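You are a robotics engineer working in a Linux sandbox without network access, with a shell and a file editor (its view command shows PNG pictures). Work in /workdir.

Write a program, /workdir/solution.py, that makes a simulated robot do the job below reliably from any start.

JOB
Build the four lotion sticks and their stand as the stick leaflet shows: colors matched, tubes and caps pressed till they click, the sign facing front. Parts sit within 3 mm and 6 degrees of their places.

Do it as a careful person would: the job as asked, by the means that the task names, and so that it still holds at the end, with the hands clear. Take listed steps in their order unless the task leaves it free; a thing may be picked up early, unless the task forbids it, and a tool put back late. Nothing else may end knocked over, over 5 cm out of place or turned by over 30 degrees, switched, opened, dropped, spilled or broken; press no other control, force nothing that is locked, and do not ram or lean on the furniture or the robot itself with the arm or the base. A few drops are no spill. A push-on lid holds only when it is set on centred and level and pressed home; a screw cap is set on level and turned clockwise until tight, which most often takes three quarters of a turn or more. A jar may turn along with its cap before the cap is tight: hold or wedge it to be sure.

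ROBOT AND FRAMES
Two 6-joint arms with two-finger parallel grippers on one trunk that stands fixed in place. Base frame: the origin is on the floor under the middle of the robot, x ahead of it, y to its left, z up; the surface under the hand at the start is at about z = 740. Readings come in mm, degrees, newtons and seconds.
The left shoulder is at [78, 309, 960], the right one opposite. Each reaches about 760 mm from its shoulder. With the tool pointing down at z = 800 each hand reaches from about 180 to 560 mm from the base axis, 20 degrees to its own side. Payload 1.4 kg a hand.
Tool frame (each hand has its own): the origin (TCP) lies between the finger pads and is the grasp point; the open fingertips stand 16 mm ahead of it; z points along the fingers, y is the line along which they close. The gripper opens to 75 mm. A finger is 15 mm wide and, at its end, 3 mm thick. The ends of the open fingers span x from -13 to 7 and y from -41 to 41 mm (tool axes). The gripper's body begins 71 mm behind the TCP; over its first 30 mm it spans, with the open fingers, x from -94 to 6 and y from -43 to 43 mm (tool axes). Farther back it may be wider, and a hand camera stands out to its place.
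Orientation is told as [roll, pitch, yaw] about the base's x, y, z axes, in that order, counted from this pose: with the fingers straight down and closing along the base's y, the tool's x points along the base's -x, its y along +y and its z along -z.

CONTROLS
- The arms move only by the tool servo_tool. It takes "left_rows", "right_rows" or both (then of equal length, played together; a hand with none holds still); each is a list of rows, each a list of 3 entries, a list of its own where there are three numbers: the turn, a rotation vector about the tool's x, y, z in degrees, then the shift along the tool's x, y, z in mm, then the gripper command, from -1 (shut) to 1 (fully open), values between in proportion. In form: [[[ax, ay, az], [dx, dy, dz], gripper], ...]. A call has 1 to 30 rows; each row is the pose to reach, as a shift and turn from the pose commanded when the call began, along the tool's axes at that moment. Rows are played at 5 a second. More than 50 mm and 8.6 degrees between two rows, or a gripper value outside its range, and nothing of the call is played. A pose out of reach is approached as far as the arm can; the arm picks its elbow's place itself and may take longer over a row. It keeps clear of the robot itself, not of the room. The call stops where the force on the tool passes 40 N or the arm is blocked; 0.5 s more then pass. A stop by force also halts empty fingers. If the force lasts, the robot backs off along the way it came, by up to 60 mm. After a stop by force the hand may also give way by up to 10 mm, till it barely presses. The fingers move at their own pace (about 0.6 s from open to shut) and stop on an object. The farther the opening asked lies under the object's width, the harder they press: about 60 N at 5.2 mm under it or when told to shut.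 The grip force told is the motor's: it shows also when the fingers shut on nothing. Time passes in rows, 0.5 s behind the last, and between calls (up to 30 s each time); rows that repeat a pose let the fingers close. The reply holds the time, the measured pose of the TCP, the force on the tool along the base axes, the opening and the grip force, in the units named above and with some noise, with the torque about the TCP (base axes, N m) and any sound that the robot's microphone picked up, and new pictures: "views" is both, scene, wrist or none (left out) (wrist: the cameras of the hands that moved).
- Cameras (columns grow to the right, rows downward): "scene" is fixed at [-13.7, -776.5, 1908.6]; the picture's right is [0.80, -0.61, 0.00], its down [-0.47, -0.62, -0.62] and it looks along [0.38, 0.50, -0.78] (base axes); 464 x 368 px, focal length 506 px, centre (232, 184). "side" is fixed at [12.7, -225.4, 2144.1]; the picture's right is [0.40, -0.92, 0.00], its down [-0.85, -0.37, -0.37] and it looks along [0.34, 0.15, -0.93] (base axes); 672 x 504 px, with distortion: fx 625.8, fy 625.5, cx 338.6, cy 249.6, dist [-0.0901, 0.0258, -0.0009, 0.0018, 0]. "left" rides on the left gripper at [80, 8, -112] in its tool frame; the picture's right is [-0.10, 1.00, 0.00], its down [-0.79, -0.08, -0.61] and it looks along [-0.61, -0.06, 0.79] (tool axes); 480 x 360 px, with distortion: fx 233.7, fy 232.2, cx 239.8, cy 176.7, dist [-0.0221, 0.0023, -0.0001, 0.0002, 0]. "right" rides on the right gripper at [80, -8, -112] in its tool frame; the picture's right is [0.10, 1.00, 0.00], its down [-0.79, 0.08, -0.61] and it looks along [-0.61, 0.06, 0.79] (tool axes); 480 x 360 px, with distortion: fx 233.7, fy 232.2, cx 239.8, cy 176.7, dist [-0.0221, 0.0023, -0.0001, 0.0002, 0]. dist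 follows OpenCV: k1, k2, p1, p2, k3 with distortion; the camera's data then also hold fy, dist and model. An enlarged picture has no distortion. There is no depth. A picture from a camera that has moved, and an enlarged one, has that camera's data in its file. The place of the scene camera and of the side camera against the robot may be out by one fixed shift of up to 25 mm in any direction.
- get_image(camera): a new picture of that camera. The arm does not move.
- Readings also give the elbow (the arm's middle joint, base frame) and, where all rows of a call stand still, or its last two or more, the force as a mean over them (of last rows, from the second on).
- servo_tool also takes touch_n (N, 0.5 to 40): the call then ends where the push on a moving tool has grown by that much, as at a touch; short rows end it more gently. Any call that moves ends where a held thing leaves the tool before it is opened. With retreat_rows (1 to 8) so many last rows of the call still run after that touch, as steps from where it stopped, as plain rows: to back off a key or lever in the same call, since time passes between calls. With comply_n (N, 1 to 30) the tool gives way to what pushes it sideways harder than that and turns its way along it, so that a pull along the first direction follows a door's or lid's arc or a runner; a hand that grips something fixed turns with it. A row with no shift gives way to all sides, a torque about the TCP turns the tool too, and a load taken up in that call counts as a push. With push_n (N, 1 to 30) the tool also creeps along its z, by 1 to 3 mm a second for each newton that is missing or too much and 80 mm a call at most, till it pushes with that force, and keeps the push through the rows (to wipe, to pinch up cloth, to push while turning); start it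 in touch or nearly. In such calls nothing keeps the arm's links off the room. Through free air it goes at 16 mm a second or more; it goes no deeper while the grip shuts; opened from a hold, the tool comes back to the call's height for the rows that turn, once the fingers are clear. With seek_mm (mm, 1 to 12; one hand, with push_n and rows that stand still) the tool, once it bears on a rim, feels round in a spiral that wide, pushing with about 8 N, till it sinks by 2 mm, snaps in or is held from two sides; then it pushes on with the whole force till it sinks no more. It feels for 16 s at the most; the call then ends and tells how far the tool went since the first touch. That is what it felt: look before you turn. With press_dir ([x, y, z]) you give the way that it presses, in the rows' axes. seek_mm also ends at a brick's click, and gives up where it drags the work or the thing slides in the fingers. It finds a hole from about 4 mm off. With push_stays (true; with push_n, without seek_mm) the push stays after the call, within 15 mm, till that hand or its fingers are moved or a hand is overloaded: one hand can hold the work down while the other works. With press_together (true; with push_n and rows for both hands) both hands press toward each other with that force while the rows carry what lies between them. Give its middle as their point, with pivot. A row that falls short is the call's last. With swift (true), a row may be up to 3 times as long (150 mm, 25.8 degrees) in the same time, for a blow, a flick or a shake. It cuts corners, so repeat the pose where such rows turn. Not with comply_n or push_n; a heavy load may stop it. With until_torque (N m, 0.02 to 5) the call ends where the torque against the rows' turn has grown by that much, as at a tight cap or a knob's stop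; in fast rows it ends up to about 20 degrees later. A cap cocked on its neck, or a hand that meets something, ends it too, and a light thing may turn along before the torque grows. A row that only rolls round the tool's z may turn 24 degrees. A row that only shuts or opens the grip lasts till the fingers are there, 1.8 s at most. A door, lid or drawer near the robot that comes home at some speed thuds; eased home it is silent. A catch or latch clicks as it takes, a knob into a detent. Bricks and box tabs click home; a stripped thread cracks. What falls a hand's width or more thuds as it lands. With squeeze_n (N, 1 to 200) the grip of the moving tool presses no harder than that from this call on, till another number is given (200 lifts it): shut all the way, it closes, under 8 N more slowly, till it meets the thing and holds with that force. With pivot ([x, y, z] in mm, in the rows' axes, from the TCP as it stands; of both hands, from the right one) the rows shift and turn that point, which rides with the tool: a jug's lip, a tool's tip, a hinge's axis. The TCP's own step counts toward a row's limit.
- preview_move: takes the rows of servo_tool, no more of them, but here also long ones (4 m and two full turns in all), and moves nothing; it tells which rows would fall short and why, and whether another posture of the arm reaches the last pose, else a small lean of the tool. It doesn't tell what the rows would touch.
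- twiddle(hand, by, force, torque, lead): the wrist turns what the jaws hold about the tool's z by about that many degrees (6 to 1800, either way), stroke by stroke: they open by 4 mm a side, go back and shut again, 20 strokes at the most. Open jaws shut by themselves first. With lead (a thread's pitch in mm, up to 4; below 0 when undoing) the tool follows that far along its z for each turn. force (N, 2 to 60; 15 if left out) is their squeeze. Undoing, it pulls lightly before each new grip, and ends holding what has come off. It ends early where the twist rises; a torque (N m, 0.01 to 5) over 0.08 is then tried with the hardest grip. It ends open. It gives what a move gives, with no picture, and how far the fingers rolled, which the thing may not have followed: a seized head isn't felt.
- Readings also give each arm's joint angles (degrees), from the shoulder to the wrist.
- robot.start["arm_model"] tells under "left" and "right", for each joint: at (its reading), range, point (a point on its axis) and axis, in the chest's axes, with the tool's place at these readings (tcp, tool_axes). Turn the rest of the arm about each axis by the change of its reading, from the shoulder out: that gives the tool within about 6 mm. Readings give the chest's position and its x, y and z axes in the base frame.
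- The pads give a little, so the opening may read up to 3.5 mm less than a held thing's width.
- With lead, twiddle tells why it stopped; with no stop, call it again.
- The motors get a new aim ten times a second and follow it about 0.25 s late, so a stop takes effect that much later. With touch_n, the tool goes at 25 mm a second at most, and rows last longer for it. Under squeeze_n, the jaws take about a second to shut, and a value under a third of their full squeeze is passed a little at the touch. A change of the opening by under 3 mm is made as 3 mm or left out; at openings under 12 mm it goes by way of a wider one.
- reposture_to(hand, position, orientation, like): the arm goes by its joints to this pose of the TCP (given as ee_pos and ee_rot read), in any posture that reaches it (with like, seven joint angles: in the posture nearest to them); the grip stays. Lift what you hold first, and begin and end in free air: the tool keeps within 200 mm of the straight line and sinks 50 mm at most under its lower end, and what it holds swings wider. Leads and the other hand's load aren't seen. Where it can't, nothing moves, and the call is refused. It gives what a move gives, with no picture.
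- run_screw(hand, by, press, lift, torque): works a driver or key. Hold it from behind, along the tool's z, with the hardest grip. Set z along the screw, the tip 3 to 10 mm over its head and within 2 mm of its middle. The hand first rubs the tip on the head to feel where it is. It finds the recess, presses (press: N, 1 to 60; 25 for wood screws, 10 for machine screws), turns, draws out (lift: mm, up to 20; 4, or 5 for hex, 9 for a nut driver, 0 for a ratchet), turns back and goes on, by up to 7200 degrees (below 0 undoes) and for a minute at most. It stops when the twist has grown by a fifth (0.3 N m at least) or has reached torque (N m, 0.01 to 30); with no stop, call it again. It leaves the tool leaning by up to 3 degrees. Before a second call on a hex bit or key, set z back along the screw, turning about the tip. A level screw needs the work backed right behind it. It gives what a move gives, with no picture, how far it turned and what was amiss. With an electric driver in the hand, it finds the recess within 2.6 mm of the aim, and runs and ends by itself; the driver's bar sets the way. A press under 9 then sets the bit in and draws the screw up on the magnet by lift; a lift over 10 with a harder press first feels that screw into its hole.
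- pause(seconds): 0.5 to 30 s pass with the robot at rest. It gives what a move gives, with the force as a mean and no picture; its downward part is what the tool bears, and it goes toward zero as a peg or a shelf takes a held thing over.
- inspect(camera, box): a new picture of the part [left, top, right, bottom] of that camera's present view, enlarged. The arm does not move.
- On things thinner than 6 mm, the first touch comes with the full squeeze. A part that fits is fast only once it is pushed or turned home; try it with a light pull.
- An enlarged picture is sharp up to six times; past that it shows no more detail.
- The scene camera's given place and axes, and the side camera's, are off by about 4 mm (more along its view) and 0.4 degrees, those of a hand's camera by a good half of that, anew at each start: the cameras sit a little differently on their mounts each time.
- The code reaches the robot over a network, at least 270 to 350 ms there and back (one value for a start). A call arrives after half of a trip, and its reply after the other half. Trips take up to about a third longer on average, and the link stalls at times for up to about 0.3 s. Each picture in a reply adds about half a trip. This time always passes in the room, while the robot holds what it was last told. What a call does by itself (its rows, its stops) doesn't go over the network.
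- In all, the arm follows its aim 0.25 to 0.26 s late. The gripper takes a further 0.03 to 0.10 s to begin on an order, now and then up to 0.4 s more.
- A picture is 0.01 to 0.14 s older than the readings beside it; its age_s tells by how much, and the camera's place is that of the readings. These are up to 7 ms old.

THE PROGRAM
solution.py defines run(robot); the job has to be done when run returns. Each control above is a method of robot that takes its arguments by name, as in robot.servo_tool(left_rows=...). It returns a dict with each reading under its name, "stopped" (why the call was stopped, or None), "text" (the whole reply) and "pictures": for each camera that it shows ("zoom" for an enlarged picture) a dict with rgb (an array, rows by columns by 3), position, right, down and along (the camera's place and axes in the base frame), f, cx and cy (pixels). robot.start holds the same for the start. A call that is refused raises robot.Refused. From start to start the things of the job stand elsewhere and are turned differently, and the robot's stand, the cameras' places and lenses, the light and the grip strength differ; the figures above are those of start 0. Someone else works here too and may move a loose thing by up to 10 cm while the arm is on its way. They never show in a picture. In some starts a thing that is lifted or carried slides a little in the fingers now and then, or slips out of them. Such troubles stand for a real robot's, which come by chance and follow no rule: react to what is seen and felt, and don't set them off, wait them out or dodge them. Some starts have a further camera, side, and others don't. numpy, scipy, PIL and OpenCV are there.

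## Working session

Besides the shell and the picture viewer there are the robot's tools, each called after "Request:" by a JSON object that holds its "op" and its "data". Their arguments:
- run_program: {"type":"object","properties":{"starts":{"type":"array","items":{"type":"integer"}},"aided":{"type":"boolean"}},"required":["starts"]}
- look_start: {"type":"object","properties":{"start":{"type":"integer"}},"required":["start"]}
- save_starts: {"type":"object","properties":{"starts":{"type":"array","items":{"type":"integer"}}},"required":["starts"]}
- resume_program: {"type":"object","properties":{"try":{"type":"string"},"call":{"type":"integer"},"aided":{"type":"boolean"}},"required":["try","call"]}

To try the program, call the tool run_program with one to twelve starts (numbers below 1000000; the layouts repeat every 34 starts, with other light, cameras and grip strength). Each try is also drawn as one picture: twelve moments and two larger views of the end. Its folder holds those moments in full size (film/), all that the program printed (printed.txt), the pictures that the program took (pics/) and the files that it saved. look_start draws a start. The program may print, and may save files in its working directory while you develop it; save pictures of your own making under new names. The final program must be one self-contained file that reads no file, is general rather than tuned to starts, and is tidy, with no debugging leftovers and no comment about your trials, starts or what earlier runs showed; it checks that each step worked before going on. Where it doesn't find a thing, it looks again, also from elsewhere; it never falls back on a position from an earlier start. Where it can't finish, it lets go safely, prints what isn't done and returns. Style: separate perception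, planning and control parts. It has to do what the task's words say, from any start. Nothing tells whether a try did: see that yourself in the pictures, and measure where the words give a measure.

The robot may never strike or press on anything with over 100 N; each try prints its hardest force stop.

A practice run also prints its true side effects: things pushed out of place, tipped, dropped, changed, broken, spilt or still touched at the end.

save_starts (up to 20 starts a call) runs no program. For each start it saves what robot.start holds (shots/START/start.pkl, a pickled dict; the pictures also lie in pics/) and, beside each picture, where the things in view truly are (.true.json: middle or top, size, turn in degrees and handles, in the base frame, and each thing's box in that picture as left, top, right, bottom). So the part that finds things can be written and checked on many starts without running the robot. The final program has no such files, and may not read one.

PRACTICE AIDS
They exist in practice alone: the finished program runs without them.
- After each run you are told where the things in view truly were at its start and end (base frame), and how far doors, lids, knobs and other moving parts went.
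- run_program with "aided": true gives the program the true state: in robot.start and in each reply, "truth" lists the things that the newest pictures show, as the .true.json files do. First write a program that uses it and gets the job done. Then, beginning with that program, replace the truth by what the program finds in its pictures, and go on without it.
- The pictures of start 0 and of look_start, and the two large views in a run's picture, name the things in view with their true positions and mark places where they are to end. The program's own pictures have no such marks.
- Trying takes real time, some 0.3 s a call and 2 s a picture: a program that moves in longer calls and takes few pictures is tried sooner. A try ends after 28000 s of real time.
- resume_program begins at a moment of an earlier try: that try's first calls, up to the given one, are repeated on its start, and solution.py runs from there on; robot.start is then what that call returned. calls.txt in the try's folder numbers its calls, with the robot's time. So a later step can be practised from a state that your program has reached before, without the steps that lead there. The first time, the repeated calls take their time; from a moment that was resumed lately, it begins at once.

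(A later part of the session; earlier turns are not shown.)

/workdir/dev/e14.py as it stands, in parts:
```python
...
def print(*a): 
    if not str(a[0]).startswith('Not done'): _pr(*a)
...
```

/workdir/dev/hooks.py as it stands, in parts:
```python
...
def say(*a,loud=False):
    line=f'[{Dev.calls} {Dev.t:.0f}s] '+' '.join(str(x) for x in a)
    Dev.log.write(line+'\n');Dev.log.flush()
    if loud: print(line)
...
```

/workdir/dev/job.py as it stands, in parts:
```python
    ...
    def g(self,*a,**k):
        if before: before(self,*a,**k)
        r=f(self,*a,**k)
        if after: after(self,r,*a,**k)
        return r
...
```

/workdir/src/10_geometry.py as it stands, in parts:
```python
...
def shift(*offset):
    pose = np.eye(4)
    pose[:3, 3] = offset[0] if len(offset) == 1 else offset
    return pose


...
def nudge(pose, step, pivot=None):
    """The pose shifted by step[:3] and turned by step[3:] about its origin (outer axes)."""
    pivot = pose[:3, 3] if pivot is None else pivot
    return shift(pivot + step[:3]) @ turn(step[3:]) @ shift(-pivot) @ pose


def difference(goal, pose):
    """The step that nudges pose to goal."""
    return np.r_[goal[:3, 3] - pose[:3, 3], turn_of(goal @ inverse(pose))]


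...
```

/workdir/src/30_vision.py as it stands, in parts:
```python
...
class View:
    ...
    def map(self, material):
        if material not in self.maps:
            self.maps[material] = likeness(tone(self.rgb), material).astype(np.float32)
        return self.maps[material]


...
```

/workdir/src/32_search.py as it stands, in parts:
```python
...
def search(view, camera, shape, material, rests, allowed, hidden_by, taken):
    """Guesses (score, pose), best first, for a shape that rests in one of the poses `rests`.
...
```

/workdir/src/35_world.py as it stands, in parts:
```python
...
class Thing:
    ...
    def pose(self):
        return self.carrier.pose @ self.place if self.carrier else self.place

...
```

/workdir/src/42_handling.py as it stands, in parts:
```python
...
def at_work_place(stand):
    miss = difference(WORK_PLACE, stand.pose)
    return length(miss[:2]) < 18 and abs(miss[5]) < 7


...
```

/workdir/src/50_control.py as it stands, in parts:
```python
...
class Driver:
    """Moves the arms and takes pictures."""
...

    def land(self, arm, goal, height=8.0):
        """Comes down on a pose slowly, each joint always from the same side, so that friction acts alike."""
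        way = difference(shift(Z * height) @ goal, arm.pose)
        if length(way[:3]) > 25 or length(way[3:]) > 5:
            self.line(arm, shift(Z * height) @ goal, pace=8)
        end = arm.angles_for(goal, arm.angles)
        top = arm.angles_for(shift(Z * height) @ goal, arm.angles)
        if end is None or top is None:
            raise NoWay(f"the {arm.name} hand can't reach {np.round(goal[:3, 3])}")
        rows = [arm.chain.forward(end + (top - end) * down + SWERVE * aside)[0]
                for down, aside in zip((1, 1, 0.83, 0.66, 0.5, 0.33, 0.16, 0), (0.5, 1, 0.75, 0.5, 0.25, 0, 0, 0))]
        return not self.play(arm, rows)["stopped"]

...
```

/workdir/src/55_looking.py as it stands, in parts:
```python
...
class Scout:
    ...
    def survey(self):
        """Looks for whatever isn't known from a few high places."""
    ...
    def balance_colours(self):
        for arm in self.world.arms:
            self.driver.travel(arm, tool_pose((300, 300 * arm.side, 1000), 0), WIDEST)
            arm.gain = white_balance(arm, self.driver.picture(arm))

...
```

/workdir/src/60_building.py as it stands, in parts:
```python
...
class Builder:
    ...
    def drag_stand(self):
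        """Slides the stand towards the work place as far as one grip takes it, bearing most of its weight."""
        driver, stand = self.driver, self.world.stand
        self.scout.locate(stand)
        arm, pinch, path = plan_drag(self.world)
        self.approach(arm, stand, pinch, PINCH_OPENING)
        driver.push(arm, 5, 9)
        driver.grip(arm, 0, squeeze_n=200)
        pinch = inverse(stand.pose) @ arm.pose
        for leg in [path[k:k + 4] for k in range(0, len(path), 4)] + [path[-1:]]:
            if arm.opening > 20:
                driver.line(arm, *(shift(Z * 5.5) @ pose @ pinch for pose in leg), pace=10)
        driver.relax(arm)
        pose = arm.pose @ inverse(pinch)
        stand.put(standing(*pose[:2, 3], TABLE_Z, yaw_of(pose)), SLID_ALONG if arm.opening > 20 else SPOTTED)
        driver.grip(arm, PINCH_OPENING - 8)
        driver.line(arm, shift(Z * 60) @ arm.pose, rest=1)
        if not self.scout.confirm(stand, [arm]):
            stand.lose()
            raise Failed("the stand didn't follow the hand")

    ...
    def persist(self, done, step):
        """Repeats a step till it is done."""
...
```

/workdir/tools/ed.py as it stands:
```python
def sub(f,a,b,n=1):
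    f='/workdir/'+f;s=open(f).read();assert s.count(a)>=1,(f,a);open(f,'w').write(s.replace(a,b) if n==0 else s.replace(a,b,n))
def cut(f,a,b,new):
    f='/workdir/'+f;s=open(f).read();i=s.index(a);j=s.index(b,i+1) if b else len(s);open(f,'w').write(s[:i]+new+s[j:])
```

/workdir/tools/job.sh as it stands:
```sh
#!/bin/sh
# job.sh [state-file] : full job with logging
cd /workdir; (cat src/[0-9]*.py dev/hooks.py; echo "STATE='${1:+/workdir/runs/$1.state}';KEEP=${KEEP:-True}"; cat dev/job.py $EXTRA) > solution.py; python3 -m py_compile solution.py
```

```bash
cd /workdir && for s in 057_start114 057_start115 057_start117 057_start118 056_start110; do echo $s; grep -v ' fit' runs/$s/dev.txt | grep -A9 -m1 'push_n=5' | cut -c1-130; done; grep -v ' fit' runs/057_start119/dev.txt | sed -n 81,92p | cut -c1-130;  grep -n '^6[2-5] \|^ *6[2-5]' runs/057_start119/calls.txt | cut -c1-300
```

```text
057_start114
[65 85s]   R n=9 [0. 0. 0.] push_n=5 err [-0.1 -0.3 -3.4] at [ 478.6 -148.5  778. ] F [-2.2 -0.2  7.7] w 52.1 0.1 
[66 86s]   R n=2 [0. 0. 0.] squeeze_n=200 err [ 1.3 -0.3  0.2] at [ 479.9 -148.8  778.1] F [-1.6 -1.  10.4] w 27.8 50.3 
[67 88s]   R n=7 [-49.6  43.4   5.1] err [ 14.8 -12.2  -1.8] at [ 445.8 -117.5  781.4] F [ 8.3 -2.2  2.5] w 27.1 47.1 
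[68 91s]   R n=8 [-75.1  16.4   1.3] err [-7.2  8.2  0.6] at [364.2 -91.9 784.4] F [ 5.7  2.4 -3.2] w 26.4 44.3 
[69 94s]   R n=8 [-53.9  46.7  -0.8] err [-7.8  2.2  2.2] at [303.5 -43.  786.1] F [ 1.5  1.3 -6.9] w 26.4 44.5 
[70 95s]   R n=4 [-22.8  27.7  -2.2] err [-0.7  1.2  3.3] at [280.7 -14.1 787. ] F [-0.4 -0.5 -5.1] w 26.4 44.3 
[71 96s]   R n=1 [ 0.8 -1.2 -3.3] err [-0.9  0.7  2. ] at [280.6 -14.7 785.7] F [-0.7 -2.7 -0.1] w 26.4 44.2 
[72 98s]   R n=5 [0. 0. 0.] push_n=1 comply_n=1 err [0.  0.1 0.1] at [280.6 -14.6 785.8] F [ 0.9 -2.2 -1.8] w 26.4 43.7 
[73 100s]   R n=2 [0. 0. 0.] err [ 1.3  0.6 -0.1] at [281.9 -14.  785.6] F [-0.1 -0.4 -0.8] w 44.4 0.0 
[74 101s]   R n=5 [-0.2 -0.2 59.5] err [-0.2  0.7 -0.4] at [281.6 -13.2 845.1] F [ 0.4 -1.  -1.2] w 44.4 0.0 
057_start115
[56 73s]   R n=9 [0. 0. 0.] push_n=5 err [ 0.4  0.  -1.2] at [506.3 -69.5 778.9] F [2.7 1.  6.8] w 51.8 0.0 
[57 74s]   R n=2 [0. 0. 0.] squeeze_n=200 err [ 0.5 -0.2  0.1] at [506.8 -69.7 779. ] F [2.1 1.2 7.8] w 27.7 56.2 
[58 76s]   R n=6 [-43.7 -28.3   4.7] err [11.7  7.1 -3.4] at [475.  -89.5 781. ] F [6.8 3.  2.8] w 27.7 56.3 
[59 78s]   R n=6 [-56.6 -16.9   2.7] err [-6.9 -6.8  0.6] at [ 411.6 -112.   785.1] F [ 6.   1.9 -4.6] w 27.7 56.1 
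[60 80s]   R n=6 [-53.2   5.9  -1.3] err [ 4.6 -2.8  1.4] at [ 363.3 -108.   785.9] F [ 6.7  1.5 -0.9] w 27.4 55.9 
[61 83s]   R n=7 [-64.6   1.9  -2.1] err [ 2.6 -0.3  2.9] at [ 301.4 -105.6  787.4] F [ 5.3  2.2 -3.9] w 27.1 55.5 
[62 85s]   R n=5 [-47.6  -0.3  -3.4] err [0.4 1.1 3.6] at [ 254.1 -104.1  788.1] F [ 4.3  1.8 -2.4] w 27.1 55.8 
[63 86s]   R n=1 [-0.3 -1.2 -3.6] err [0.4 1.2 3.1] at [ 254.2 -104.2  787.6] F [4.4 0.8 8.7] w 26.7 56.0 
[64 88s]   R n=5 [0. 0. 0.] push_n=1 comply_n=1 err [-0.2 -0.2  0.4] at [ 254.  -104.4  788. ] F [ 2.7 -0.6  1.9] w 26.7 56.1 
[65 89s]   R n=2 [0. 0. 0.] err [-6.1 -0.6 -0.7] at [ 247.9 -104.9  787.3] F [1.2 0.  0.4] w 43.9 0.3 
057_start117
[57 67s]   R n=9 [0. 0. 0.] push_n=5 err [-0.2 -0.1 -1.4] at [430.1  -2.8 779.5] F [-4.3 -2.6  6.7] w 52.1 0.3 
[58 68s]   R n=2 [0. 0. 0.] squeeze_n=200 err [-0.7 -0.6  0.3] at [429.4  -3.4 779.9] F [1.9 2.  8.8] w 27.7 53.2 
[59 71s]   R n=10 [-63.6 -69.8   4.4] err [16.3 17.9 -0.5] at [380.3 -55.4 782. ] F [3.5 5.6 1.1] w 27.9 52.9 
[60 74s]   R n=10 [-74.2 -51.   -0.1] err [-13.9 -16.9   1.8] at [ 291.  -124.8  789.9] F [ 2.9  1.2 -1.5] w 28.1 0.0 
[61 75s]   R n=7 [-29.2  44.   -1.9] err [ 33.6 -44.    2.5] at [ 295.6 -125.   789.9] F [ 0.1 -0.2 -1.2] w 0.0 37.7 stopped in ro
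[62 77s]   R n=5 [0. 0. 0.] push_n=1 comply_n=1 err [-0.2  0.  -0.5] at [ 295.4 -125.   789.4] F [-0.7 -0.5  2.6] w 0.0 37.7 
[63 79s]   R n=2 [0. 0. 0.] err [-0.9  1.8 -0.2] at [ 294.5 -123.3  789.2] F [ 0.5 -0.1  1.3] w 44.1 0.1 
[64 81s]   R n=6 [-0.9 -0.8 60.5] err [ 0.1 -1.5 -0. ] at [ 294.5 -124.8  849.2] F [-0.9  0.3 -1. ] w 44.1 0.0 
[65 81s] DRAGGED [ 343.1 -110.6  740. ] -114
[65 81s] SAVED stand after call 65
057_start118
[64 77s]   R n=9 [0. 0. 0.] push_n=5 err [ 1.  -0.6 -4.6] at [455.4 -69.2 776.6] F [1.2 1.4 8. ] w 51.9 0.2 
[65 79s]   R n=2 [0. 0. 0.] squeeze_n=200 err [ 0.1 -1.3  0. ] at [455.5 -70.5 776.5] F [-5.4 -3.1  8.8] w 27.8 51.9 
[66 81s]   R n=7 [-59.2  -9.2   4.9] err [12.5  5.1 -3.9] at [408.7 -72.9 778.4] F [7.4 1.9 0.3] w 27.4 52.2 
[67 84s]   R n=8 [-71.7  -7.2   3.4] err [-14.5  -6.5  -0. ] at [321.5 -84.1 781.6] F [ 4.2  1.7 -6. ] w 27.1 51.6 
[68 86s]   R n=6 [-43.   16.8  -0.3] err [-3.4 -2.4 -0.7] at [273.9 -68.  781.3] F [-1.2 -1.6 -6.2] w 27.1 52.2 
[69 87s]   R n=3 [-17.6  19.2   0.6] err [-0.2  1.  -0.4] at [255.1 -47.5 781.5] F [-2.5 -3.1 -4.1] w 27.1 52.0 
[70 88s]   R n=1 [ 0.2 -1.   0.4] err [ 0.5 -0.4  0.5] at [255.8 -48.9 782.4] F [-1.2 -0.8 -6.6] w 27.1 52.3 
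[71 90s]   R n=5 [0. 0. 0.] push_n=1 comply_n=1 err [-0.1  0.2 -0.4] at [255.7 -48.7 782. ] F [-0.2 -0.8 -4.5] w 27.1 52.1 
[72 91s]   R n=2 [0. 0. 0.] err [3.5 4.3 0.1] at [259.3 -44.5 782.2] F [ 1.4  1.5 -1. ] w 44.1 0.0 
[73 93s]   R n=5 [ 0.1  0.1 59.2] err [ 1.3 -0.2 -0.2] at [260.6 -44.6 842.1] F [ 0.1  0.2 -2.2] w 44.1 0.0 
056_start110
[83 123s]   R n=9 [0. 0. 0.] push_n=5 err [-0.3  0.1 -1.8] at [406.4 -52.3 778.6] F [ 0.5 -0.2  8.1] w 51.9 0.2 
[84 125s]   R n=2 [0. 0. 0.] squeeze_n=200 err [ 1.7  0.8 -0.1] at [408.1 -51.5 778.5] F [ 2.6 -0.1  7.9] w 27.8 51.8 
[85 127s]   R n=8 [-73.7 -21.2   5. ] err [ 9.2  7.  -3. ] at [343.5 -63.9 781.2] F [ 5.8  3.1 -0.4] w 27.4 52.0 
[86 130s]   R n=9 [-72.9  17.1   2.5] err [-11.4  -8.3   1.6] at [259.2 -53.4 786. ] F [-0.3 -2.  -3.6] w 27.2 51.7 
[87 132s]   R n=7 [-5.7 65.8 -1.6] err [ -3.7 -10.3   0.9] at [250.3   2.1 785.1] F [-3.4 -6.   0.3] w 27.1 52.2 
[88 134s]   R n=2 [ 3.8 10.2 -1. ] err [-2.6 -5.8  0.9] at [251.6   6.5 785. ] F [ 1.6 -0.1  3.1] w 26.9 51.9 
[89 135s]   R n=5 [0. 0. 0.] push_n=1 comply_n=1 err [0.1 0.2 0.1] at [251.7   6.7 785.1] F [ 1.  -1.7  1.1] w 26.9 51.4 
[90 137s]   R n=2 [0. 0. 0.] err [ 6.3 12.9  2.2] at [258.1  19.5 787.1] F [ 0.1 -1.5  0.5] w 44.0 0.0 
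[91 139s]   R n=5 [ 0.1  0.1 59.5] err [ 2.   4.4 -0.4] at [260.2  23.9 846.8] F [-0.1  0.8 -1.9] w 44.0 0.1 
[92 139s] DRAGGED [292.2 -23.8 740. ] -90
[79 102s]   R n=2 [0. 0. 0.] squeeze_n=200 err [0.  0.3 0.2] at [ 346.8 -113.   779.4] F [1.1 1.3 7.4] w 27.7 54.4  stops so far: 
[80 105s]   R n=10 [-88.5  25.3   5.4] err [ 5.4 -0.6 -2.9] at [263.5 -87.4 782.3] F [ 4.4  1.6 -2.1] w 27.4 52.4  stops so far: 1
[81 107s]   R n=7 [-25.6  53.4   2.6] err [-8.5 -8.6 -0.2] at [229.5 -42.3 784.8] F [-1.  -5.8 -0.9] w 27.4 51.1  stops so far: 1,
[82 109s]   R n=6 [23.2 53.8  0.2] err [-4.4 -0.9  1.4] at [248.6  10.4 786.4] F [-3.1 -4.4 -2.8] w 27.4 50.9  stops so far: 1, th
[83 110s]   R n=1 [ 4.4  0.8 -1.5] err [-3.5 -0.3  0.8] at [249.5  10.9 785.7] F [0.  2.6 2.5] w 27.4 51.3  stops so far: 1, the h
[84 112s]   R n=5 [0. 0. 0.] push_n=1 comply_n=1 err [0.  0.  0.2] at [249.5  10.9 785.9] F [ 1.1  2.3 -0.2] w 27.4 51.2  stops so
[85 114s]   R n=2 [0. 0. 0.] err [6.5 6.9 0.3] at [256.   17.8 786.2] F [ 1.2  1.4 -1. ] w 44.1 0.1  stops so far: 1, the hardest 
[86 116s]   R n=5 [-0.  -0.  59.9] err [1.3 2.7 0.1] at [257.4  20.5 846.4] F [ 1.1  0.8 -1.9] w 44.1 0.1  stops so far: 1, the ha
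[87 116s] DRAGGED [290.2 -19.9 740.2] -92
[87 116s] SAVED stand after call 87
[87 116s] ===== purple dial left tilt 15 headings -30 -47
[89 121s]   R n=14 [  32.4 -368.6  157.5] err [1.1 1.1 1.9] at [ 290.7 -347.3 1004.5] F [ 0.2 -0.2 -0.9] w 44.1 0.0  stops so far:
62:62 74.8 s servo_tool
63:63 77.2 s servo_tool
64:64 79.2 s servo_tool
65:65 81.1 s servo_tool
620:620 932.0 s inspect
621:621 933.1 s inspect
622:622 935.5 s servo_tool
623:623 935.8 s inspect
624:624 936.8 s inspect
625:625 939.8 s servo_tool
626:626 942.0 s servo_tool
627:627 944.3 s servo_tool
628:628 946.1 s servo_tool
629:629 947.5 s servo_tool
630:630 949.4 s servo_tool
631:631 949.7 s inspect
632:632 950.4 s inspect
633:633 951.6 s preview_move
634:634 954.2 s servo_tool
635:635 954.7 s preview_move
636:636 958.1 s servo_tool
637:637 958.5 s inspect
638:638 960.5 s servo_tool
639:639 960.8 s inspect
640:640 962.5 s servo_tool
641:641 963.6 s servo_tool
642:642 966.2 s servo_tool
643:643 967.5 s servo_tool
644:644 969.5 s servo_tool
645:645 971.0 s servo_tool
646:646 971.3 s inspect
647:647 972.4 s preview_move
648:648 975.7 s servo_tool
649:649 976.0 s inspect
650:650 977.0 s inspect
651:651 978.4 s preview_move
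652:652 982.1 s servo_tool
653:653 982.4 s inspect
654:654 983.3 s inspect
655:655 984.2 s inspect
656:656 987.1 s servo_tool
657:657 987.5 s inspect
658:658 988.5 s inspect
659:659 991.4 s servo_tool
```

```bash
cd /workdir && ls runs/057_start119/film | head -20; ls runs/057_start119/pics | sed -n 20,50p | tr '\n' ' '
```

```text
00_0s.png
01_49s.png
02_83s.png
03_139s.png
04_194s.png
05_301s.png
06_419s.png
07_616s.png
08_721s.png
09_890s.png
10_1045s.png
11_1260s.png
013_zoom.png 017_left.json 017_left.png 019_zoom.json 019_zoom.png 020_zoom.json 020_zoom.png 021_zoom.json 021_zoom.png 022_zoom.json 022_zoom.png 023_zoom.json 023_zoom.png 024_zoom.json 024_zoom.png 025_zoom.json 025_zoom.png 027_zoom.json 027_zoom.png 028_zoom.json 028_zoom.png 029_zoom.json 029_zoom.png 030_zoom.json 030_zoom.png 031_zoom.json 031_zoom.png 035_left.json 035_left.png 036_zoom.json 036_zoom.png 
```

```bash
cd /workdir && cat tools/drag.sh dev/x_drag.py | cut -c1-200; cat > tools/dragstat.py <<'E'
import re,glob,sys,numpy as np
for run in sys.argv[1:]:
  for f in sorted(glob.glob(f'/workdir/runs/{run}_*/dev.txt')):
    L=[l for l in open(f) if ' fit' not in l];out=[];i=0
    while i<len(L):
        if 'squeeze_n=200' in L[i] and 'push_n=5' in L[i-1]:
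            z0=float(re.search(r' at \[([^]]*)\]',L[i])[1].split()[2]);s='';e=0;i+=1
            while 'push_n=1 ' not in L[i] and 'DRAGGED' not in L[i] and 'TROUBLE' not in L[i] and ' at [' in L[i]:
                z=float(re.search(r' at \[([^]]*)\]',L[i])[1].split()[2]);w,g=map(float,re.search(r'\] w (\S+) (\S+)',L[i]).groups())
                er=np.array(re.search(r' err \[([^]]*)\]',L[i])[1].split(),float)
                if w>20: e=max(e,np.hypot(*er[:2]))
                s+=f' {z-z0:.0f}'+('*' if g<20 else '')+('X' if w<20 else '')+('F' if 'passed its' in L[i] else '');i+=1
            out.append(s+f' (e{e:.0f})')
        i+=1
    print(f.split('/')[3][0:3],f.split('/')[3][9:],' |'.join(out))
E
python3 tools/dragstat.py 051 052 055 056 057
```

```text
#!/bin/sh
for f in /workdir/runs/$1_*/dev.txt; do echo == $f; awk '/push_n=2/{p=1} p||/TROUBLE/{print} /DRAGGED|TROUBLE/{p=0}' $f | grep -v "  fit\|SAVED" | sed -E 's/ +/ /g' | cut -c1-${2:-135} | head -${3:-30
def _build(self):
    d,w=self.driver,self.world;stand=w.stand
    def snap(tag,arm):
        tips=apply(arm.pose,[(x,y,z) for x in(-15,15) for y in(-35,35) for z in(0,22)])
        for a in w.arms:
            v=d.picture(a,tips,5);cv2.imwrite(f'{tag}_{a.name}.png',v.rgb[...,::-1].astype(np.uint8))
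    for k in range(2):
        arm,pinch,path=plan_drag(w);say('pinch',T(pinch),180-lean(pinch),bearing(-pinch[:3,0]),loud=True)
        self.approach(arm,stand,pinch,PINCH_OPENING)
        o=w.other(arm);tips=apply(arm.pose,[(x,y,16) for x in(-5,5) for y in(-30,30)])
        self.scout.go_to_see(o,tips+Z*8,[stand],arm.pose[:3,1])
        d.push(arm,5,9);snap(f'{k}a',arm)
        d.grip(arm,0,squeeze_n=200);snap(f'{k}b',arm)
        pinch=inverse(stand.pose)@arm.pose
        for j,leg in enumerate([path[i:i+2] for i in range(0,6,2)]):
            if arm.opening>20:
                d.line(arm,*(shift(Z*5.5)@pose@pinch for pose in leg),pace=10);snap(f'{k}c{j}',arm)
        d.relax(arm);pose=arm.pose@inverse(pinch)
        stand.put(standing(*pose[:2,3],TABLE_Z,yaw_of(pose)),(25,25,.6,.2,.2,8))
        d.grip(arm,PINCH_OPENING-8);d.line(arm,shift(Z*60)@arm.pose,rest=1);self.scout.confirm(stand,[arm])
Builder.build=_build;Builder.finish=lambda s:None
051 76 
051 77 
051 78 
051 79 
051 80 
051 81 
052 82 
052 83 
052 84 
052 85 
052 86 
052 87 
055 102  1 5 7 8 7 6 (e9)
055 103  3 8 6 7 7 8 8 (e29) | 3 4 (e14)
055 104  3 5 8 8 8 7 (e24)
055 105  5 12X (e31) | 3 5 5 (e15)
055 106  2 6 8 7 7 (e14)
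055 107  2 5 8 6 7 6 (e13)
056 108  4 4 8 6 (e15)
056 109  2 7 7 5 5 (e18)
056 110  3 8 7 6 (e14)
056 111  4 6 8 7 6 (e22)
056 112  4 5 7 7 (e19)
056 113  3 6 8 6 (e18)
057 114  3 6 8 9 8 (e19)
057 115  2 6 7 8 9 9 (e14)
057 116  3 10 8 6 (e18)
057 117  2 10* 10X (e24) | 3 6 6 (e14)
057 118  2 5 5 5 6 (e16)
057 119  3 8* 8 11XF (e19) | 3 5 7 6 (e12)
```

```bash
cd /workdir && python3 - <<'E'
import sys;sys.path.insert(0,'tools')
from ed import *
sub('src/50_control.py','''    def land(self, arm, goal, height=8.0):
''','''    def haul(self, arm, goals):
        """Drags a load through poses for as long as it stays in the fingers.

        The soft arm trails behind its command; making up for that at each step would make it overshoot.
        """
        aim = arm.pose
        for leg in [goals[:1]] * 2 + [goals[k:k + 3] for k in range(1, len(goals), 3)]:
            lag, aim = difference(arm.pose, aim) * (1, 1, 0.4, 0, 0, 1), leg[-1]
            if arm.opening < 20 or not self.line(arm, *(nudge(goal, lag) for goal in leg), pace=10):
                return
        self.line(arm, goals[-1], pace=10)

    def land(self, arm, goal, height=8.0):
''')
sub('src/60_building.py','''        for leg in [path[k:k + 4] for k in range(0, len(path), 4)] + [path[-1:]]:
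            if arm.opening > 20:
                driver.line(arm, *(shift(Z * 5.5) @ pose @ pinch for pose in leg), pace=10)
''','''        driver.haul(arm, [shift(Z * 4.5) @ pose @ pinch for pose in [stand.pose] + path])
''')
E
cat > dev/x_dragonly.py <<'E'
def _build(self):
    world=self.world
    self.scout.balance_colours();self.scout.survey()
    self.persist(lambda: world.stand.known and at_work_place(world.stand), self.drag_stand)
Builder.build=_build;Builder.finish=lambda s:None
_haul=Driver.haul
def haul(s,arm,goals):
    G=np.array([g[:2,3] for g in goals]);G=np.vstack([np.linspace(a,b,10) for a,b in zip(G,G[1:])]);_line=s.line;dev=[]
    def line(*a,**k):
        r=_line(*a,**k);dev.append(f'{np.linalg.norm(G-arm.pose[:2,3],axis=1).min():.0f}/{arm.pose[2,3]-goals[0][2,3]+4.5:.0f}');return r
    s.line=line;_haul(s,arm,goals);del s.line
    say('HAUL',len(goals),*dev,'end',difference(arm.pose,goals[-1]),arm.opening)
Driver.haul=haul
def run(robot,_r=run):
    import builtins;p=builtins.print;builtins.print=lambda *a,**k:None if str(a[0]).startswith('Not done') else p(*a,**k)
    _r(robot)
E
EXTRA=dev/x_dragonly.py KEEP=False tools/job.sh
```

```text
(no output)
```

Request:
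{"op": "run_program", "data": {"starts": [103,105,117,119,111,104]}}

```text
start 103: the program ran to its end; ended at 128 s after 97 calls; force stops 0; side effects: none; picture: runs/058_start103/film.png
truly, at the start (base frame, mm): counter stand middle [534.0, -133.0, 755.0], turned -173.0 degrees; purple twist dial middle [443.0, 148.0, 772.0], turned -96.0 degrees; purple balm refill middle [543.0, -500.0, 774.0], turned -98.0 degrees; green twist dial middle [457.0, 279.0, 772.0], turned -96.0 degrees; green balm refill middle [562.0, -369.0, 774.0], turned -98.0 degrees; orange twist dial middle [436.0, 82.0, 772.0], turned -96.0 degrees; orange balm refill middle [552.0, -434.0, 774.0], turned -98.0 degrees; blue twist dial middle [450.0, 213.0, 772.0], turned -96.0 degrees; blue balm refill middle [571.0, -304.0, 774.0], turned -98.0 degrees; slotted post middle [621.0, 212.0, 820.0], turned -96.0 degrees; slotted post middle [610.0, 112.0, 820.0], turned -96.0 degrees; wooden sign middle [651.0, -415.0, 775.0], turned -98.0 degrees; purple tube middle [525.0, 205.0, 771.0], turned -96.0 degrees; purple cap middle [497.0, -293.0, 760.0], turned -98.0 degrees; green tube middle [510.0, 74.0, 771.0], turned -96.0 degrees; green cap middle [478.0, -423.0, 760.0], turned -98.0 degrees
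truly, at the end (base frame, mm): counter stand middle [292.0, -11.0, 755.0], turned -90.0 degrees; purple twist dial middle [443.0, 148.0, 772.0], turned -96.0 degrees; purple balm refill middle [543.0, -500.0, 774.0], turned -98.0 degrees; green twist dial middle [457.0, 279.0, 772.0], turned -96.0 degrees; green balm refill middle [562.0, -369.0, 774.0], turned -98.0 degrees; orange twist dial middle [436.0, 82.0, 772.0], turned -96.0 degrees; orange balm refill middle [552.0, -434.0, 774.0], turned -98.0 degrees; blue twist dial middle [450.0, 213.0, 772.0], turned -96.0 degrees; blue balm refill middle [571.0, -304.0, 774.0], turned -98.0 degrees; slotted post middle [621.0, 212.0, 820.0], turned -96.0 degrees; slotted post middle [610.0, 112.0, 820.0], turned -96.0 degrees; wooden sign middle [651.0, -415.0, 775.0], turned -98.0 degrees; purple tube middle [525.0, 205.0, 771.0], turned -96.0 degrees; purple cap middle [497.0, -293.0, 760.0], turned -98.0 degrees; green tube middle [510.0, 74.0, 771.0], turned -96.0 degrees; green cap middle [478.0, -423.0, 760.0], turned -98.0 degrees
97 calls 128s cpu 28

start 105: the program ran to its end; ended at 97 s after 72 calls; force stops 0; side effects: none; picture: runs/058_start105/film.png
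truly, at the start (base frame, mm): counter stand middle [501.0, -13.0, 755.0], turned 17.0 degrees; purple twist dial middle [439.0, 271.0, 772.0], turned -94.0 degrees; purple balm refill middle [545.0, -428.0, 774.0], turned -88.0 degrees; green twist dial middle [448.0, 402.0, 772.0], turned -94.0 degrees; green balm refill middle [539.0, -297.0, 774.0], turned -88.0 degrees; orange twist dial middle [435.0, 205.0, 772.0], turned -94.0 degrees; orange balm refill middle [542.0, -363.0, 774.0], turned -88.0 degrees; blue twist dial middle [444.0, 336.0, 772.0], turned -94.0 degrees; blue balm refill middle [537.0, -231.0, 774.0], turned -88.0 degrees; slotted post middle [614.0, 343.0, 820.0], turned -94.0 degrees; slotted post middle [608.0, 243.0, 820.0], turned -94.0 degrees; wooden sign middle [636.0, -326.0, 775.0], turned -88.0 degrees; purple tube middle [518.0, 332.0, 771.0], turned -94.0 degrees; purple cap middle [462.0, -234.0, 760.0], turned -88.0 degrees; green tube middle [510.0, 200.0, 771.0], turned -94.0 degrees; green cap middle [467.0, -366.0, 760.0], turned -88.0 degrees
truly, at the end (base frame, mm): counter stand middle [311.0, -11.0, 755.0], turned -90.0 degrees; purple twist dial middle [439.0, 271.0, 772.0], turned -94.0 degrees; purple balm refill middle [545.0, -428.0, 774.0], turned -88.0 degrees; green twist dial middle [448.0, 402.0, 772.0], turned -94.0 degrees; green balm refill middle [539.0, -297.0, 774.0], turned -88.0 degrees; orange twist dial middle [435.0, 205.0, 772.0], turned -94.0 degrees; orange balm refill middle [542.0, -363.0, 774.0], turned -88.0 degrees; blue twist dial middle [444.0, 336.0, 772.0], turned -94.0 degrees; blue balm refill middle [537.0, -231.0, 774.0], turned -88.0 degrees; slotted post middle [614.0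, 343.0, 820.0], turned -94.0 degrees; slotted post middle [608.0, 243.0, 820.0], turned -94.0 degrees; wooden sign middle [636.0, -326.0, 775.0], turned -88.0 degrees; purple tube middle [518.0, 332.0, 771.0], turned -94.0 degrees; purple cap middle [462.0, -234.0, 760.0], turned -88.0 degrees; green tube middle [510.0, 200.0, 771.0], turned -94.0 degrees; green cap middle [467.0, -366.0, 760.0], turned -88.0 degrees
72 calls 96s cpu 26

start 117: the program ran to its end; ended at 89 s after 70 calls; force stops 0; side effects: none; picture: runs/058_start117/film.png
truly, at the start (base frame, mm): counter stand middle [476.0, -33.0, 755.0], turned -163.0 degrees; purple twist dial middle [425.0, 206.0, 772.0], turned -92.0 degrees; purple balm refill middle [512.0, -532.0, 774.0], turned -84.0 degrees; green twist dial middle [429.0, 337.0, 772.0], turned -92.0 degrees; green balm refill middle [497.0, -401.0, 774.0], turned -84.0 degrees; orange twist dial middle [423.0, 140.0, 772.0], turned -92.0 degrees; orange balm refill middle [505.0, -467.0, 774.0], turned -84.0 degrees; blue twist dial middle [427.0, 271.0, 772.0], turned -92.0 degrees; blue balm refill middle [490.0, -335.0, 774.0], turned -84.0 degrees; slotted post middle [598.0, 284.0, 820.0], turned -92.0 degrees; slotted post middle [595.0, 184.0, 820.0], turned -92.0 degrees; wooden sign middle [595.0, -423.0, 775.0], turned -84.0 degrees; purple tube middle [502.0, 269.0, 771.0], turned -92.0 degrees; purple cap middle [415.0, -344.0, 760.0], turned -84.0 degrees; green tube middle [498.0, 137.0, 771.0], turned -92.0 degrees; green cap middle [430.0, -475.0, 760.0], turned -84.0 degrees
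truly, at the end (base frame, mm): counter stand middle [300.0, -26.0, 755.0], turned -90.0 degrees; purple twist dial middle [425.0, 206.0, 772.0], turned -92.0 degrees; purple balm refill middle [512.0, -532.0, 774.0], turned -84.0 degrees; green twist dial middle [429.0, 337.0, 772.0], turned -92.0 degrees; green balm refill middle [497.0, -401.0, 774.0], turned -84.0 degrees; orange twist dial middle [423.0, 140.0, 772.0], turned -92.0 degrees; orange balm refill middle [505.0, -467.0, 774.0], turned -84.0 degrees; blue twist dial middle [427.0, 271.0, 772.0], turned -92.0 degrees; blue balm refill middle [490.0, -335.0, 774.0], turned -84.0 degrees; slotted post middle [598.0, 284.0, 820.0], turned -92.0 degrees; slotted post middle [595.0, 184.0, 820.0], turned -92.0 degrees; wooden sign middle [595.0, -423.0, 775.0], turned -84.0 degrees; purple tube middle [502.0, 269.0, 771.0], turned -92.0 degrees; purple cap middle [415.0, -344.0, 760.0], turned -84.0 degrees; green tube middle [498.0, 137.0, 771.0], turned -92.0 degrees; green cap middle [430.0, -475.0, 760.0], turned -84.0 degrees
70 calls 88s cpu 25

start 119: the program ran to its end; ended at 128 s after 97 calls; force stops 0; side effects: none; picture: runs/058_start119/film.png
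truly, at the start (base frame, mm): counter stand middle [521.0, -159.0, 755.0], turned -134.0 degrees; purple twist dial middle [437.0, 134.0, 772.0], turned -98.0 degrees; purple balm refill middle [521.0, -553.0, 774.0], turned -89.0 degrees; green twist dial middle [456.0, 264.0, 772.0], turned -98.0 degrees; green balm refill middle [519.0, -421.0, 774.0], turned -89.0 degrees; orange twist dial middle [428.0, 68.0, 772.0], turned -98.0 degrees; orange balm refill middle [520.0, -487.0, 774.0], turned -89.0 degrees; blue twist dial middle [447.0, 199.0, 772.0], turned -98.0 degrees; blue balm refill middle [517.0, -355.0, 774.0], turned -89.0 degrees; slotted post middle [617.0, 192.0, 820.0], turned -98.0 degrees; slotted post middle [603.0, 93.0, 820.0], turned -98.0 degrees; wooden sign middle [614.0, -452.0, 775.0], turned -89.0 degrees; purple tube middle [521.0, 188.0, 771.0], turned -98.0 degrees; purple cap middle [442.0, -356.0, 760.0], turned -89.0 degrees; green tube middle [502.0, 58.0, 771.0], turned -98.0 degrees; green cap middle [445.0, -488.0, 760.0], turned -89.0 degrees
truly, at the end (base frame, mm): counter stand middle [292.0, -12.0, 755.0], turned -89.0 degrees; purple twist dial middle [437.0, 134.0, 772.0], turned -98.0 degrees; purple balm refill middle [521.0, -553.0, 774.0], turned -89.0 degrees; green twist dial middle [456.0, 264.0, 772.0], turned -98.0 degrees; green balm refill middle [519.0, -421.0, 774.0], turned -89.0 degrees; orange twist dial middle [428.0, 68.0, 772.0], turned -98.0 degrees; orange balm refill middle [520.0, -487.0, 774.0], turned -89.0 degrees; blue twist dial middle [447.0, 199.0, 772.0], turned -98.0 degrees; blue balm refill middle [517.0, -355.0, 774.0], turned -89.0 degrees; slotted post middle [617.0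, 192.0, 820.0], turned -98.0 degrees; slotted post middle [603.0, 93.0, 820.0], turned -98.0 degrees; wooden sign middle [614.0, -452.0, 775.0], turned -89.0 degrees; purple tube middle [521.0, 188.0, 771.0], turned -98.0 degrees; purple cap middle [442.0, -356.0, 760.0], turned -89.0 degrees; green tube middle [502.0, 58.0, 771.0], turned -98.0 degrees; green cap middle [445.0, -488.0, 760.0], turned -89.0 degrees
97 calls 127s cpu 28

start 111: the program ran to its end; ended at 100 s after 76 calls; force stops 0; side effects: none; picture: runs/058_start111/film.png
truly, at the start (base frame, mm): counter stand middle [512.0, 11.0, 755.0], turned -94.0 degrees; purple twist dial middle [436.0, 331.0, 772.0], turned -101.0 degrees; purple balm refill middle [538.0, -393.0, 774.0], turned -93.0 degrees; green twist dial middle [462.0, 460.0, 772.0], turned -101.0 degrees; green balm refill middle [544.0, -261.0, 774.0], turned -93.0 degrees; orange twist dial middle [423.0, 266.0, 772.0], turned -101.0 degrees; orange balm refill middle [541.0, -327.0, 774.0], turned -93.0 degrees; blue twist dial middle [449.0, 396.0, 772.0], turned -101.0 degrees; blue balm refill middle [547.0, -195.0, 774.0], turned -93.0 degrees; slotted post middle [619.0, 379.0, 820.0], turned -101.0 degrees; slotted post middle [599.0, 281.0, 820.0], turned -101.0 degrees; wooden sign middle [637.0, -298.0, 775.0], turned -93.0 degrees; purple tube middle [522.0, 381.0, 771.0], turned -101.0 degrees; purple cap middle [472.0, -192.0, 760.0], turned -93.0 degrees; green tube middle [496.0, 251.0, 771.0], turned -101.0 degrees; green cap middle [466.0, -324.0, 760.0], turned -93.0 degrees
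truly, at the end (base frame, mm): counter stand middle [312.0, -5.0, 755.0], turned -90.0 degrees; purple twist dial middle [436.0, 331.0, 772.0], turned -101.0 degrees; purple balm refill middle [538.0, -393.0, 774.0], turned -93.0 degrees; green twist dial middle [462.0, 460.0, 772.0], turned -101.0 degrees; green balm refill middle [544.0, -261.0, 774.0], turned -93.0 degrees; orange twist dial middle [423.0, 266.0, 772.0], turned -101.0 degrees; orange balm refill middle [541.0, -327.0, 774.0], turned -93.0 degrees; blue twist dial middle [449.0, 396.0, 772.0], turned -101.0 degrees; blue balm refill middle [547.0, -195.0, 774.0], turned -93.0 degrees; slotted post middle [619.0, 379.0, 820.0], turned -101.0 degrees; slotted post middle [599.0, 281.0, 820.0], turned -101.0 degrees; wooden sign middle [637.0, -298.0, 775.0], turned -93.0 degrees; purple tube middle [522.0, 381.0, 771.0], turned -101.0 degrees; purple cap middle [472.0, -192.0, 760.0], turned -93.0 degrees; green tube middle [496.0, 251.0, 771.0], turned -101.0 degrees; green cap middle [466.0, -324.0, 760.0], turned -93.0 degrees
76 calls 99s cpu 27

start 104: the program ran to its end; ended at 97 s after 78 calls; force stops 0; side effects: none; picture: runs/058_start104/film.png
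truly, at the start (base frame, mm): counter stand middle [544.0, -1.0, 755.0], turned -83.0 degrees; purple twist dial middle [442.0, 318.0, 772.0], turned -90.0 degrees; purple balm refill middle [502.0, -409.0, 774.0], turned -89.0 degrees; green twist dial middle [443.0, 450.0, 772.0], turned -90.0 degrees; green balm refill middle [501.0, -277.0, 774.0], turned -89.0 degrees; orange twist dial middle [442.0, 252.0, 772.0], turned -90.0 degrees; orange balm refill middle [502.0, -343.0, 774.0], turned -89.0 degrees; blue twist dial middle [443.0, 384.0, 772.0], turned -90.0 degrees; blue balm refill middle [500.0, -211.0, 774.0], turned -89.0 degrees; slotted post middle [613.0, 400.0, 820.0], turned -90.0 degrees; slotted post middle [612.0, 300.0, 820.0], turned -90.0 degrees; wooden sign middle [596.0, -309.0, 775.0], turned -89.0 degrees; purple tube middle [518.0, 384.0, 771.0], turned -90.0 degrees; purple cap middle [425.0, -212.0, 760.0], turned -89.0 degrees; green tube middle [517.0, 252.0, 771.0], turned -90.0 degrees; green cap middle [427.0, -344.0, 760.0], turned -89.0 degrees
truly, at the end (base frame, mm): counter stand middle [290.0, -10.0, 755.0], turned -90.0 degrees; purple twist dial middle [442.0, 318.0, 772.0], turned -90.0 degrees; purple balm refill middle [502.0, -409.0, 774.0], turned -89.0 degrees; green twist dial middle [443.0, 450.0, 772.0], turned -90.0 degrees; green balm refill middle [501.0, -277.0, 774.0], turned -89.0 degrees; orange twist dial middle [442.0, 252.0, 772.0], turned -90.0 degrees; orange balm refill middle [502.0, -343.0, 774.0], turned -89.0 degrees; blue twist dial middle [443.0, 384.0, 772.0], turned -90.0 degrees; blue balm refill middle [500.0, -211.0, 774.0], turned -89.0 degrees; slotted post middle [613.0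, 400.0, 820.0], turned -90.0 degrees; slotted post middle [612.0, 300.0, 820.0], turned -90.0 degrees; wooden sign middle [596.0, -309.0, 775.0], turned -89.0 degrees; purple tube middle [518.0, 384.0, 771.0], turned -90.0 degrees; purple cap middle [425.0, -212.0, 760.0], turned -89.0 degrees; green tube middle [517.0, 252.0, 771.0], turned -90.0 degrees; green cap middle [427.0, -344.0, 760.0], turned -89.0 degrees
78 calls 96s cpu 27
```

```bash
cd /workdir && python3 tools/dragstat.py 058; grep -h -E 'HAUL|TROUBLE' runs/058_*/dev.txt | cut -c1-200
```

```text
058 103  1 1 3 4 5 5 5 5 6 6 13 (e35) | 1 2 4 4 (e11)
058 104  1 1 4 5 6 6 7 6 6 (e14)
058 105  1 1 5 7 8 9 8 8 (e21)
058 111  1 2 4 5 7 8 8 8 (e13)
058 117  1 2 3 5 7 6 6 6 (e17)
058 119  1 2 3 5 6 6 6 7 7 7 10 (e29) | 1 2 5 5 (e8)
[74 94s] HAUL 23 1/1 1/1 2/3 1/4 3/5 3/5 0/5 5/5 7/6 6/6 35/13 end [ 6.3 34.6  8.2  8.7 -1.   1.5] 27.2
[93 122s] HAUL 3 1/1 1/2 5/4 4/4 end [-3.2  4.4 -0.3  1.3  0.7  0.3] 27.2
[74 91s] HAUL 18 1/1 1/1 6/4 3/5 0/6 4/6 3/7 4/6 4/6 end [-2.9  2.4  1.   0.8  0.4 -0.3] 26.5
[68 91s] HAUL 14 1/1 1/1 3/5 7/7 4/9 2/9 4/9 4/8 end [ 5.8  3.2  3.2  0.6 -1.9 -0.1] 26.0
[72 94s] HAUL 15 0/1 0/2 2/3 6/5 7/7 12/8 6/8 5/8 end [ 7.5  1.2  3.2  0.7 -1.7 -0. ] 26.4
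[66 83s] HAUL 15 0/1 1/2 2/3 3/5 2/7 3/6 4/6 4/6 end [-3.1 -4.5  1.2 -1.   0.5 -0.8] 27.0
[74 94s] HAUL 24 1/1 0/2 7/3 6/5 6/6 5/6 8/7 1/7 7/7 4/7 29/10 end [ 6.2 28.8  5.2  6.9 -0.9  1.5] 27.4
[93 122s] HAUL 3 0/1 1/2 3/5 2/5 end [-2.4  2.1 -0.1  0.7  0.6  0.4] 27.4
```

```bash
cd /workdir && for s in 103 119; do grep -v ' fit' runs/058_start$s/dev.txt | grep -B12 -A5 -m1 HAUL | cut -c1-200; done; grep -E '^7[0-4] ' runs/058_start103/moves.txt | cut -c1-200
```

```text
[63 75s]   R n=2 [0. 0. 0.] squeeze_n=200 err [ 0.8 -0.5  0.2] at [501.4 -93.8 775.7] F [4.4 2.3 7.4] w 27.6 60.4 
[64 76s]   R n=1 [-0.  -0.   4.5] err [ 0.1  0.5 -3.6] at [501.5 -93.3 776.6] F [-5.1 -2.6 -0.2] w 27.6 59.9 
[65 77s]   R n=1 [-0.  -0.   2.2] err [ 0.   0.1 -1.7] at [501.5 -93.2 777.1] F [-5.3 -2.7 -1.5] w 27.6 59.9 
[66 79s]   R n=6 [-50.3   8.4   1.4] err [ 6.7  1.6 -0.2] at [457.9 -82.7 778.9] F [ 6.6  2.2 -1.5] w 27.2 60.2 
[67 81s]   R n=5 [-45.   -0.3   0.5] err [-6.2 -0.9  0.2] at [406.6 -83.5 780. ] F [ 5.9  3.3 -5.4] w 27.2 60.3 
[68 82s]   R n=5 [-47.1  -7.6  -0.4] err [-3.1  0.5  0.4] at [356.4 -90.2 780.6] F [ 5.3  4.1 -4.7] w 27.2 60.4 
[69 85s]   R n=7 [-56.3 -32.3  -0.9] err [-0.6 -0.4  0.3] at [ 300.3 -122.3  780.7] F [-2.4 -1.6 -4.5] w 27.2 58.8 
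[70 87s]   R n=5 [-43.8 -13.   -0.7] err [ 2.2 -0.6  0.5] at [ 258.8 -134.8  780.9] F [ 3.   1.5 -2.8] w 27.2 60.2 
[71 88s]   R n=4 [-20.6  28.2  -0.3] err [ -1.  -13.    0.7] at [ 236.3 -118.8  781. ] F [-0.5 -5.9  2.3] w 27.6 59.9 
[72 90s]   R n=5 [ 5.6 45.1 -0.3] err [ -9.2 -22.1   1.7] at [232.2 -95.9 782. ] F [-0.9 -8.8  1.4] w 27.2 59.9 
[73 92s]   R n=2 [ 9.9 15.  -1.4] err [ -9.5 -10.3   0.8] at [232.7 -91.2 781.6] F [-1.5 -8.7 12.8] w 27.2 59.9 
[74 94s]   R n=5 [21.5 44.3 -1.1] err [ 6.5 34.6  7.6] at [260.1 -12.3 788.5] F [-3.5 -3.3 -2.9] w 27.2 60.3 
[74 94s] HAUL 23 1/1 1/1 2/3 1/4 3/5 3/5 0/5 5/5 7/6 6/6 35/13 end [ 6.3 34.6  8.2  8.7 -1.   1.5] 27.2
[75 95s]   R n=5 [0. 0. 0.] push_n=1 comply_n=1 err [ 0.2  0.8 -1.4] at [260.3 -11.5 787. ] F [-0.8 -0.9 -2.3] w 27.2 60.4 
[76 97s]   R n=2 [0. 0. 0.] err [6.1 8.6 2. ] at [266.4  -2.9 789.2] F [ 0.1 -0.5 -0.8] w 44.0 0.1 
[77 99s]   R n=5 [-0.1 -0.2 59.4] err [1.4 1.3 0.4] at [267.8  -1.7 849.6] F [-0.6  0.  -1.9] w 44.0 0.0 
[78 99s] DRAGGED [301.1  20.9 739.9] -89
[78 99s] SAVED stand after call 78
[63 75s]   R n=2 [0. 0. 0.] squeeze_n=200 err [-1.1 -1.1  0.1] at [ 473.7 -155.2  778.7] F [-5.7 -2.5  8.8] w 27.7 55.3 
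[64 76s]   R n=1 [-0.  -0.   4.5] err [ 0.5 -0.7 -3.4] at [ 474.2 -155.9  779.8] F [-3.4 -1.6  1.9] w 27.7 55.1 
[65 78s]   R n=1 [-0. -0.  2.] err [-0.1  0.5 -1.5] at [ 474.1 -155.4  780.3] F [-0.6 -0.7 -1.4] w 27.7 55.5 
[66 79s]   R n=4 [-33.    8.7   1.4] err [12.4  4.1 -0.1] at [ 453.3 -142.   781.9] F [ 6.1  1.  -2.4] w 27.4 55.1 
[67 81s]   R n=5 [-45.   -0.4   0.5] err [-3.2  1.9  0.8] at [ 405.1 -139.9  783.5] F [ 4.4  1.  -3. ] w 27.4 55.4 
[68 83s]   R n=5 [-45.   -0.4  -0.6] err [-7.  -0.8  1.1] at [ 352.9 -140.4  784.5] F [ 4.6  2.2 -6.6] w 27.0 54.9 
[69 85s]   R n=5 [-47.4  -9.3  -1.2] err [0.3 0.5 0.7] at [ 305.7 -148.6  784.5] F [ 3.7  2.3 -5.2] w 27.0 55.1 
[70 87s]   R n=5 [-42.8   2.3  -1. ] err [ 4.  -0.6  1.5] at [ 266.6 -146.2  785.2] F [ 4.6  0.8 -1.3] w 27.4 54.6 
[71 88s]   R n=4 [-20.9  28.8  -1.2] err [ -3.5 -13.4   1.5] at [ 241.9 -130.5  785.5] F [ 0.3 -7.2  5.3] w 27.7 55.0 
[72 90s]   R n=5 [-0.  45.  -1.2] err [ -9.5 -15.6   1.2] at [ 232.3 -101.   785.3] F [-1.5 -6.9  1.8] w 27.4 55.1 
[73 92s]   R n=4 [14.8 30.1 -1.1] err [-12.4 -12.4   1.5] at [234.8 -83.3 785.6] F [-1.4 -7.8  3.9] w 27.4 54.7 
[74 94s]   R n=5 [19.2 35.2 -2.2] err [ 6.  28.8  5.1] at [260.3 -19.5 788.3] F [-1.2 -5.1 -3. ] w 27.4 55.1 
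[74 94s] HAUL 24 1/1 0/2 7/3 6/5 6/6 5/6 8/7 1/7 7/7 4/7 29/10 end [ 6.2 28.8  5.2  6.9 -0.9  1.5] 27.4
[75 96s]   R n=5 [0. 0. 0.] push_n=1 comply_n=1 err [ 0.1  0.4 -0.8] at [260.4 -19.1 787.5] F [-0.8 -3.6 -2.8] w 27.4 54.8 
[76 97s]   R n=2 [0. 0. 0.] err [6.9 9.6 2.2] at [267.4  -9.5 789.7] F [ 2.2  2.7 -0.7] w 44.5 0.1 
[77 99s]   R n=5 [-0.2 -0.3 59.7] err [ 0.7  0.8 -0.4] at [268.1  -8.7 849.3] F [ 2.1  1.4 -1.7] w 44.5 0.1 
[78 99s] DRAGGED [302.1  11.6 740. ] -89
[78 99s] SAVED stand after call 78
70 r 5 0 0 36.997 20.195 129.462 18.246 90.702 0.488 41.520 13.313 139.553 16.397 85.605 -24.524 41.346 13.299 139.433 16.280 86.118 -24.078
71 r 4 0 0 41.346 13.299 139.433 16.280 86.118 -24.078 49.171 14.472 137.786 18.381 83.511 -36.059 49.245 14.142 138.201 20.245 86.430 -35.324
72 r 5 0 0 49.245 14.142 138.201 20.245 86.430 -35.324 52.585 19.013 131.145 19.894 84.303 -31.583 52.680 18.593 131.492 25.031 86.482 -31.890
73 r 2 0 0 52.680 18.593 131.492 25.031 86.482 -31.890 51.614 18.118 132.356 19.712 84.116 -32.648 51.661 18.096 132.163 23.309 83.884 -32.423
74 r 5 0 0 51.661 18.096 132.163 23.309 83.884 -32.423 53.748 23.888 123.599 22.748 84.048 -33.036 54.119 23.062 123.386 16.227 79.585 -33.094
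```

```bash
cd /workdir && python3 - <<'E'
import sys;sys.path.insert(0,'tools')
from ed import *
cut('src/50_control.py','    def haul(','    def land(','''    def haul(self, arm, goals):
        """Drags a load through poses for as long as it stays in the fingers.

        The soft arm trails behind its command; making up for all of that at once would make it overshoot.
        """
        aim = arm.pose
        for leg in [goals[:1]] * 2 + [goals[k:k + 3] for k in range(1, len(goals), 3)] + [goals[-1:]] * 2:
            lag, aim = difference(arm.pose, aim) * (0.8, 0.8, 0.4, 0.4, 0.4, 0.8), leg[-1]
            if arm.opening < 20 or not self.line(arm, *(nudge(goal, lag) for goal in leg), pace=10):
                break

''')
E
EXTRA=dev/x_dragonly.py KEEP=False tools/job.sh
```

```text
(no output)
```

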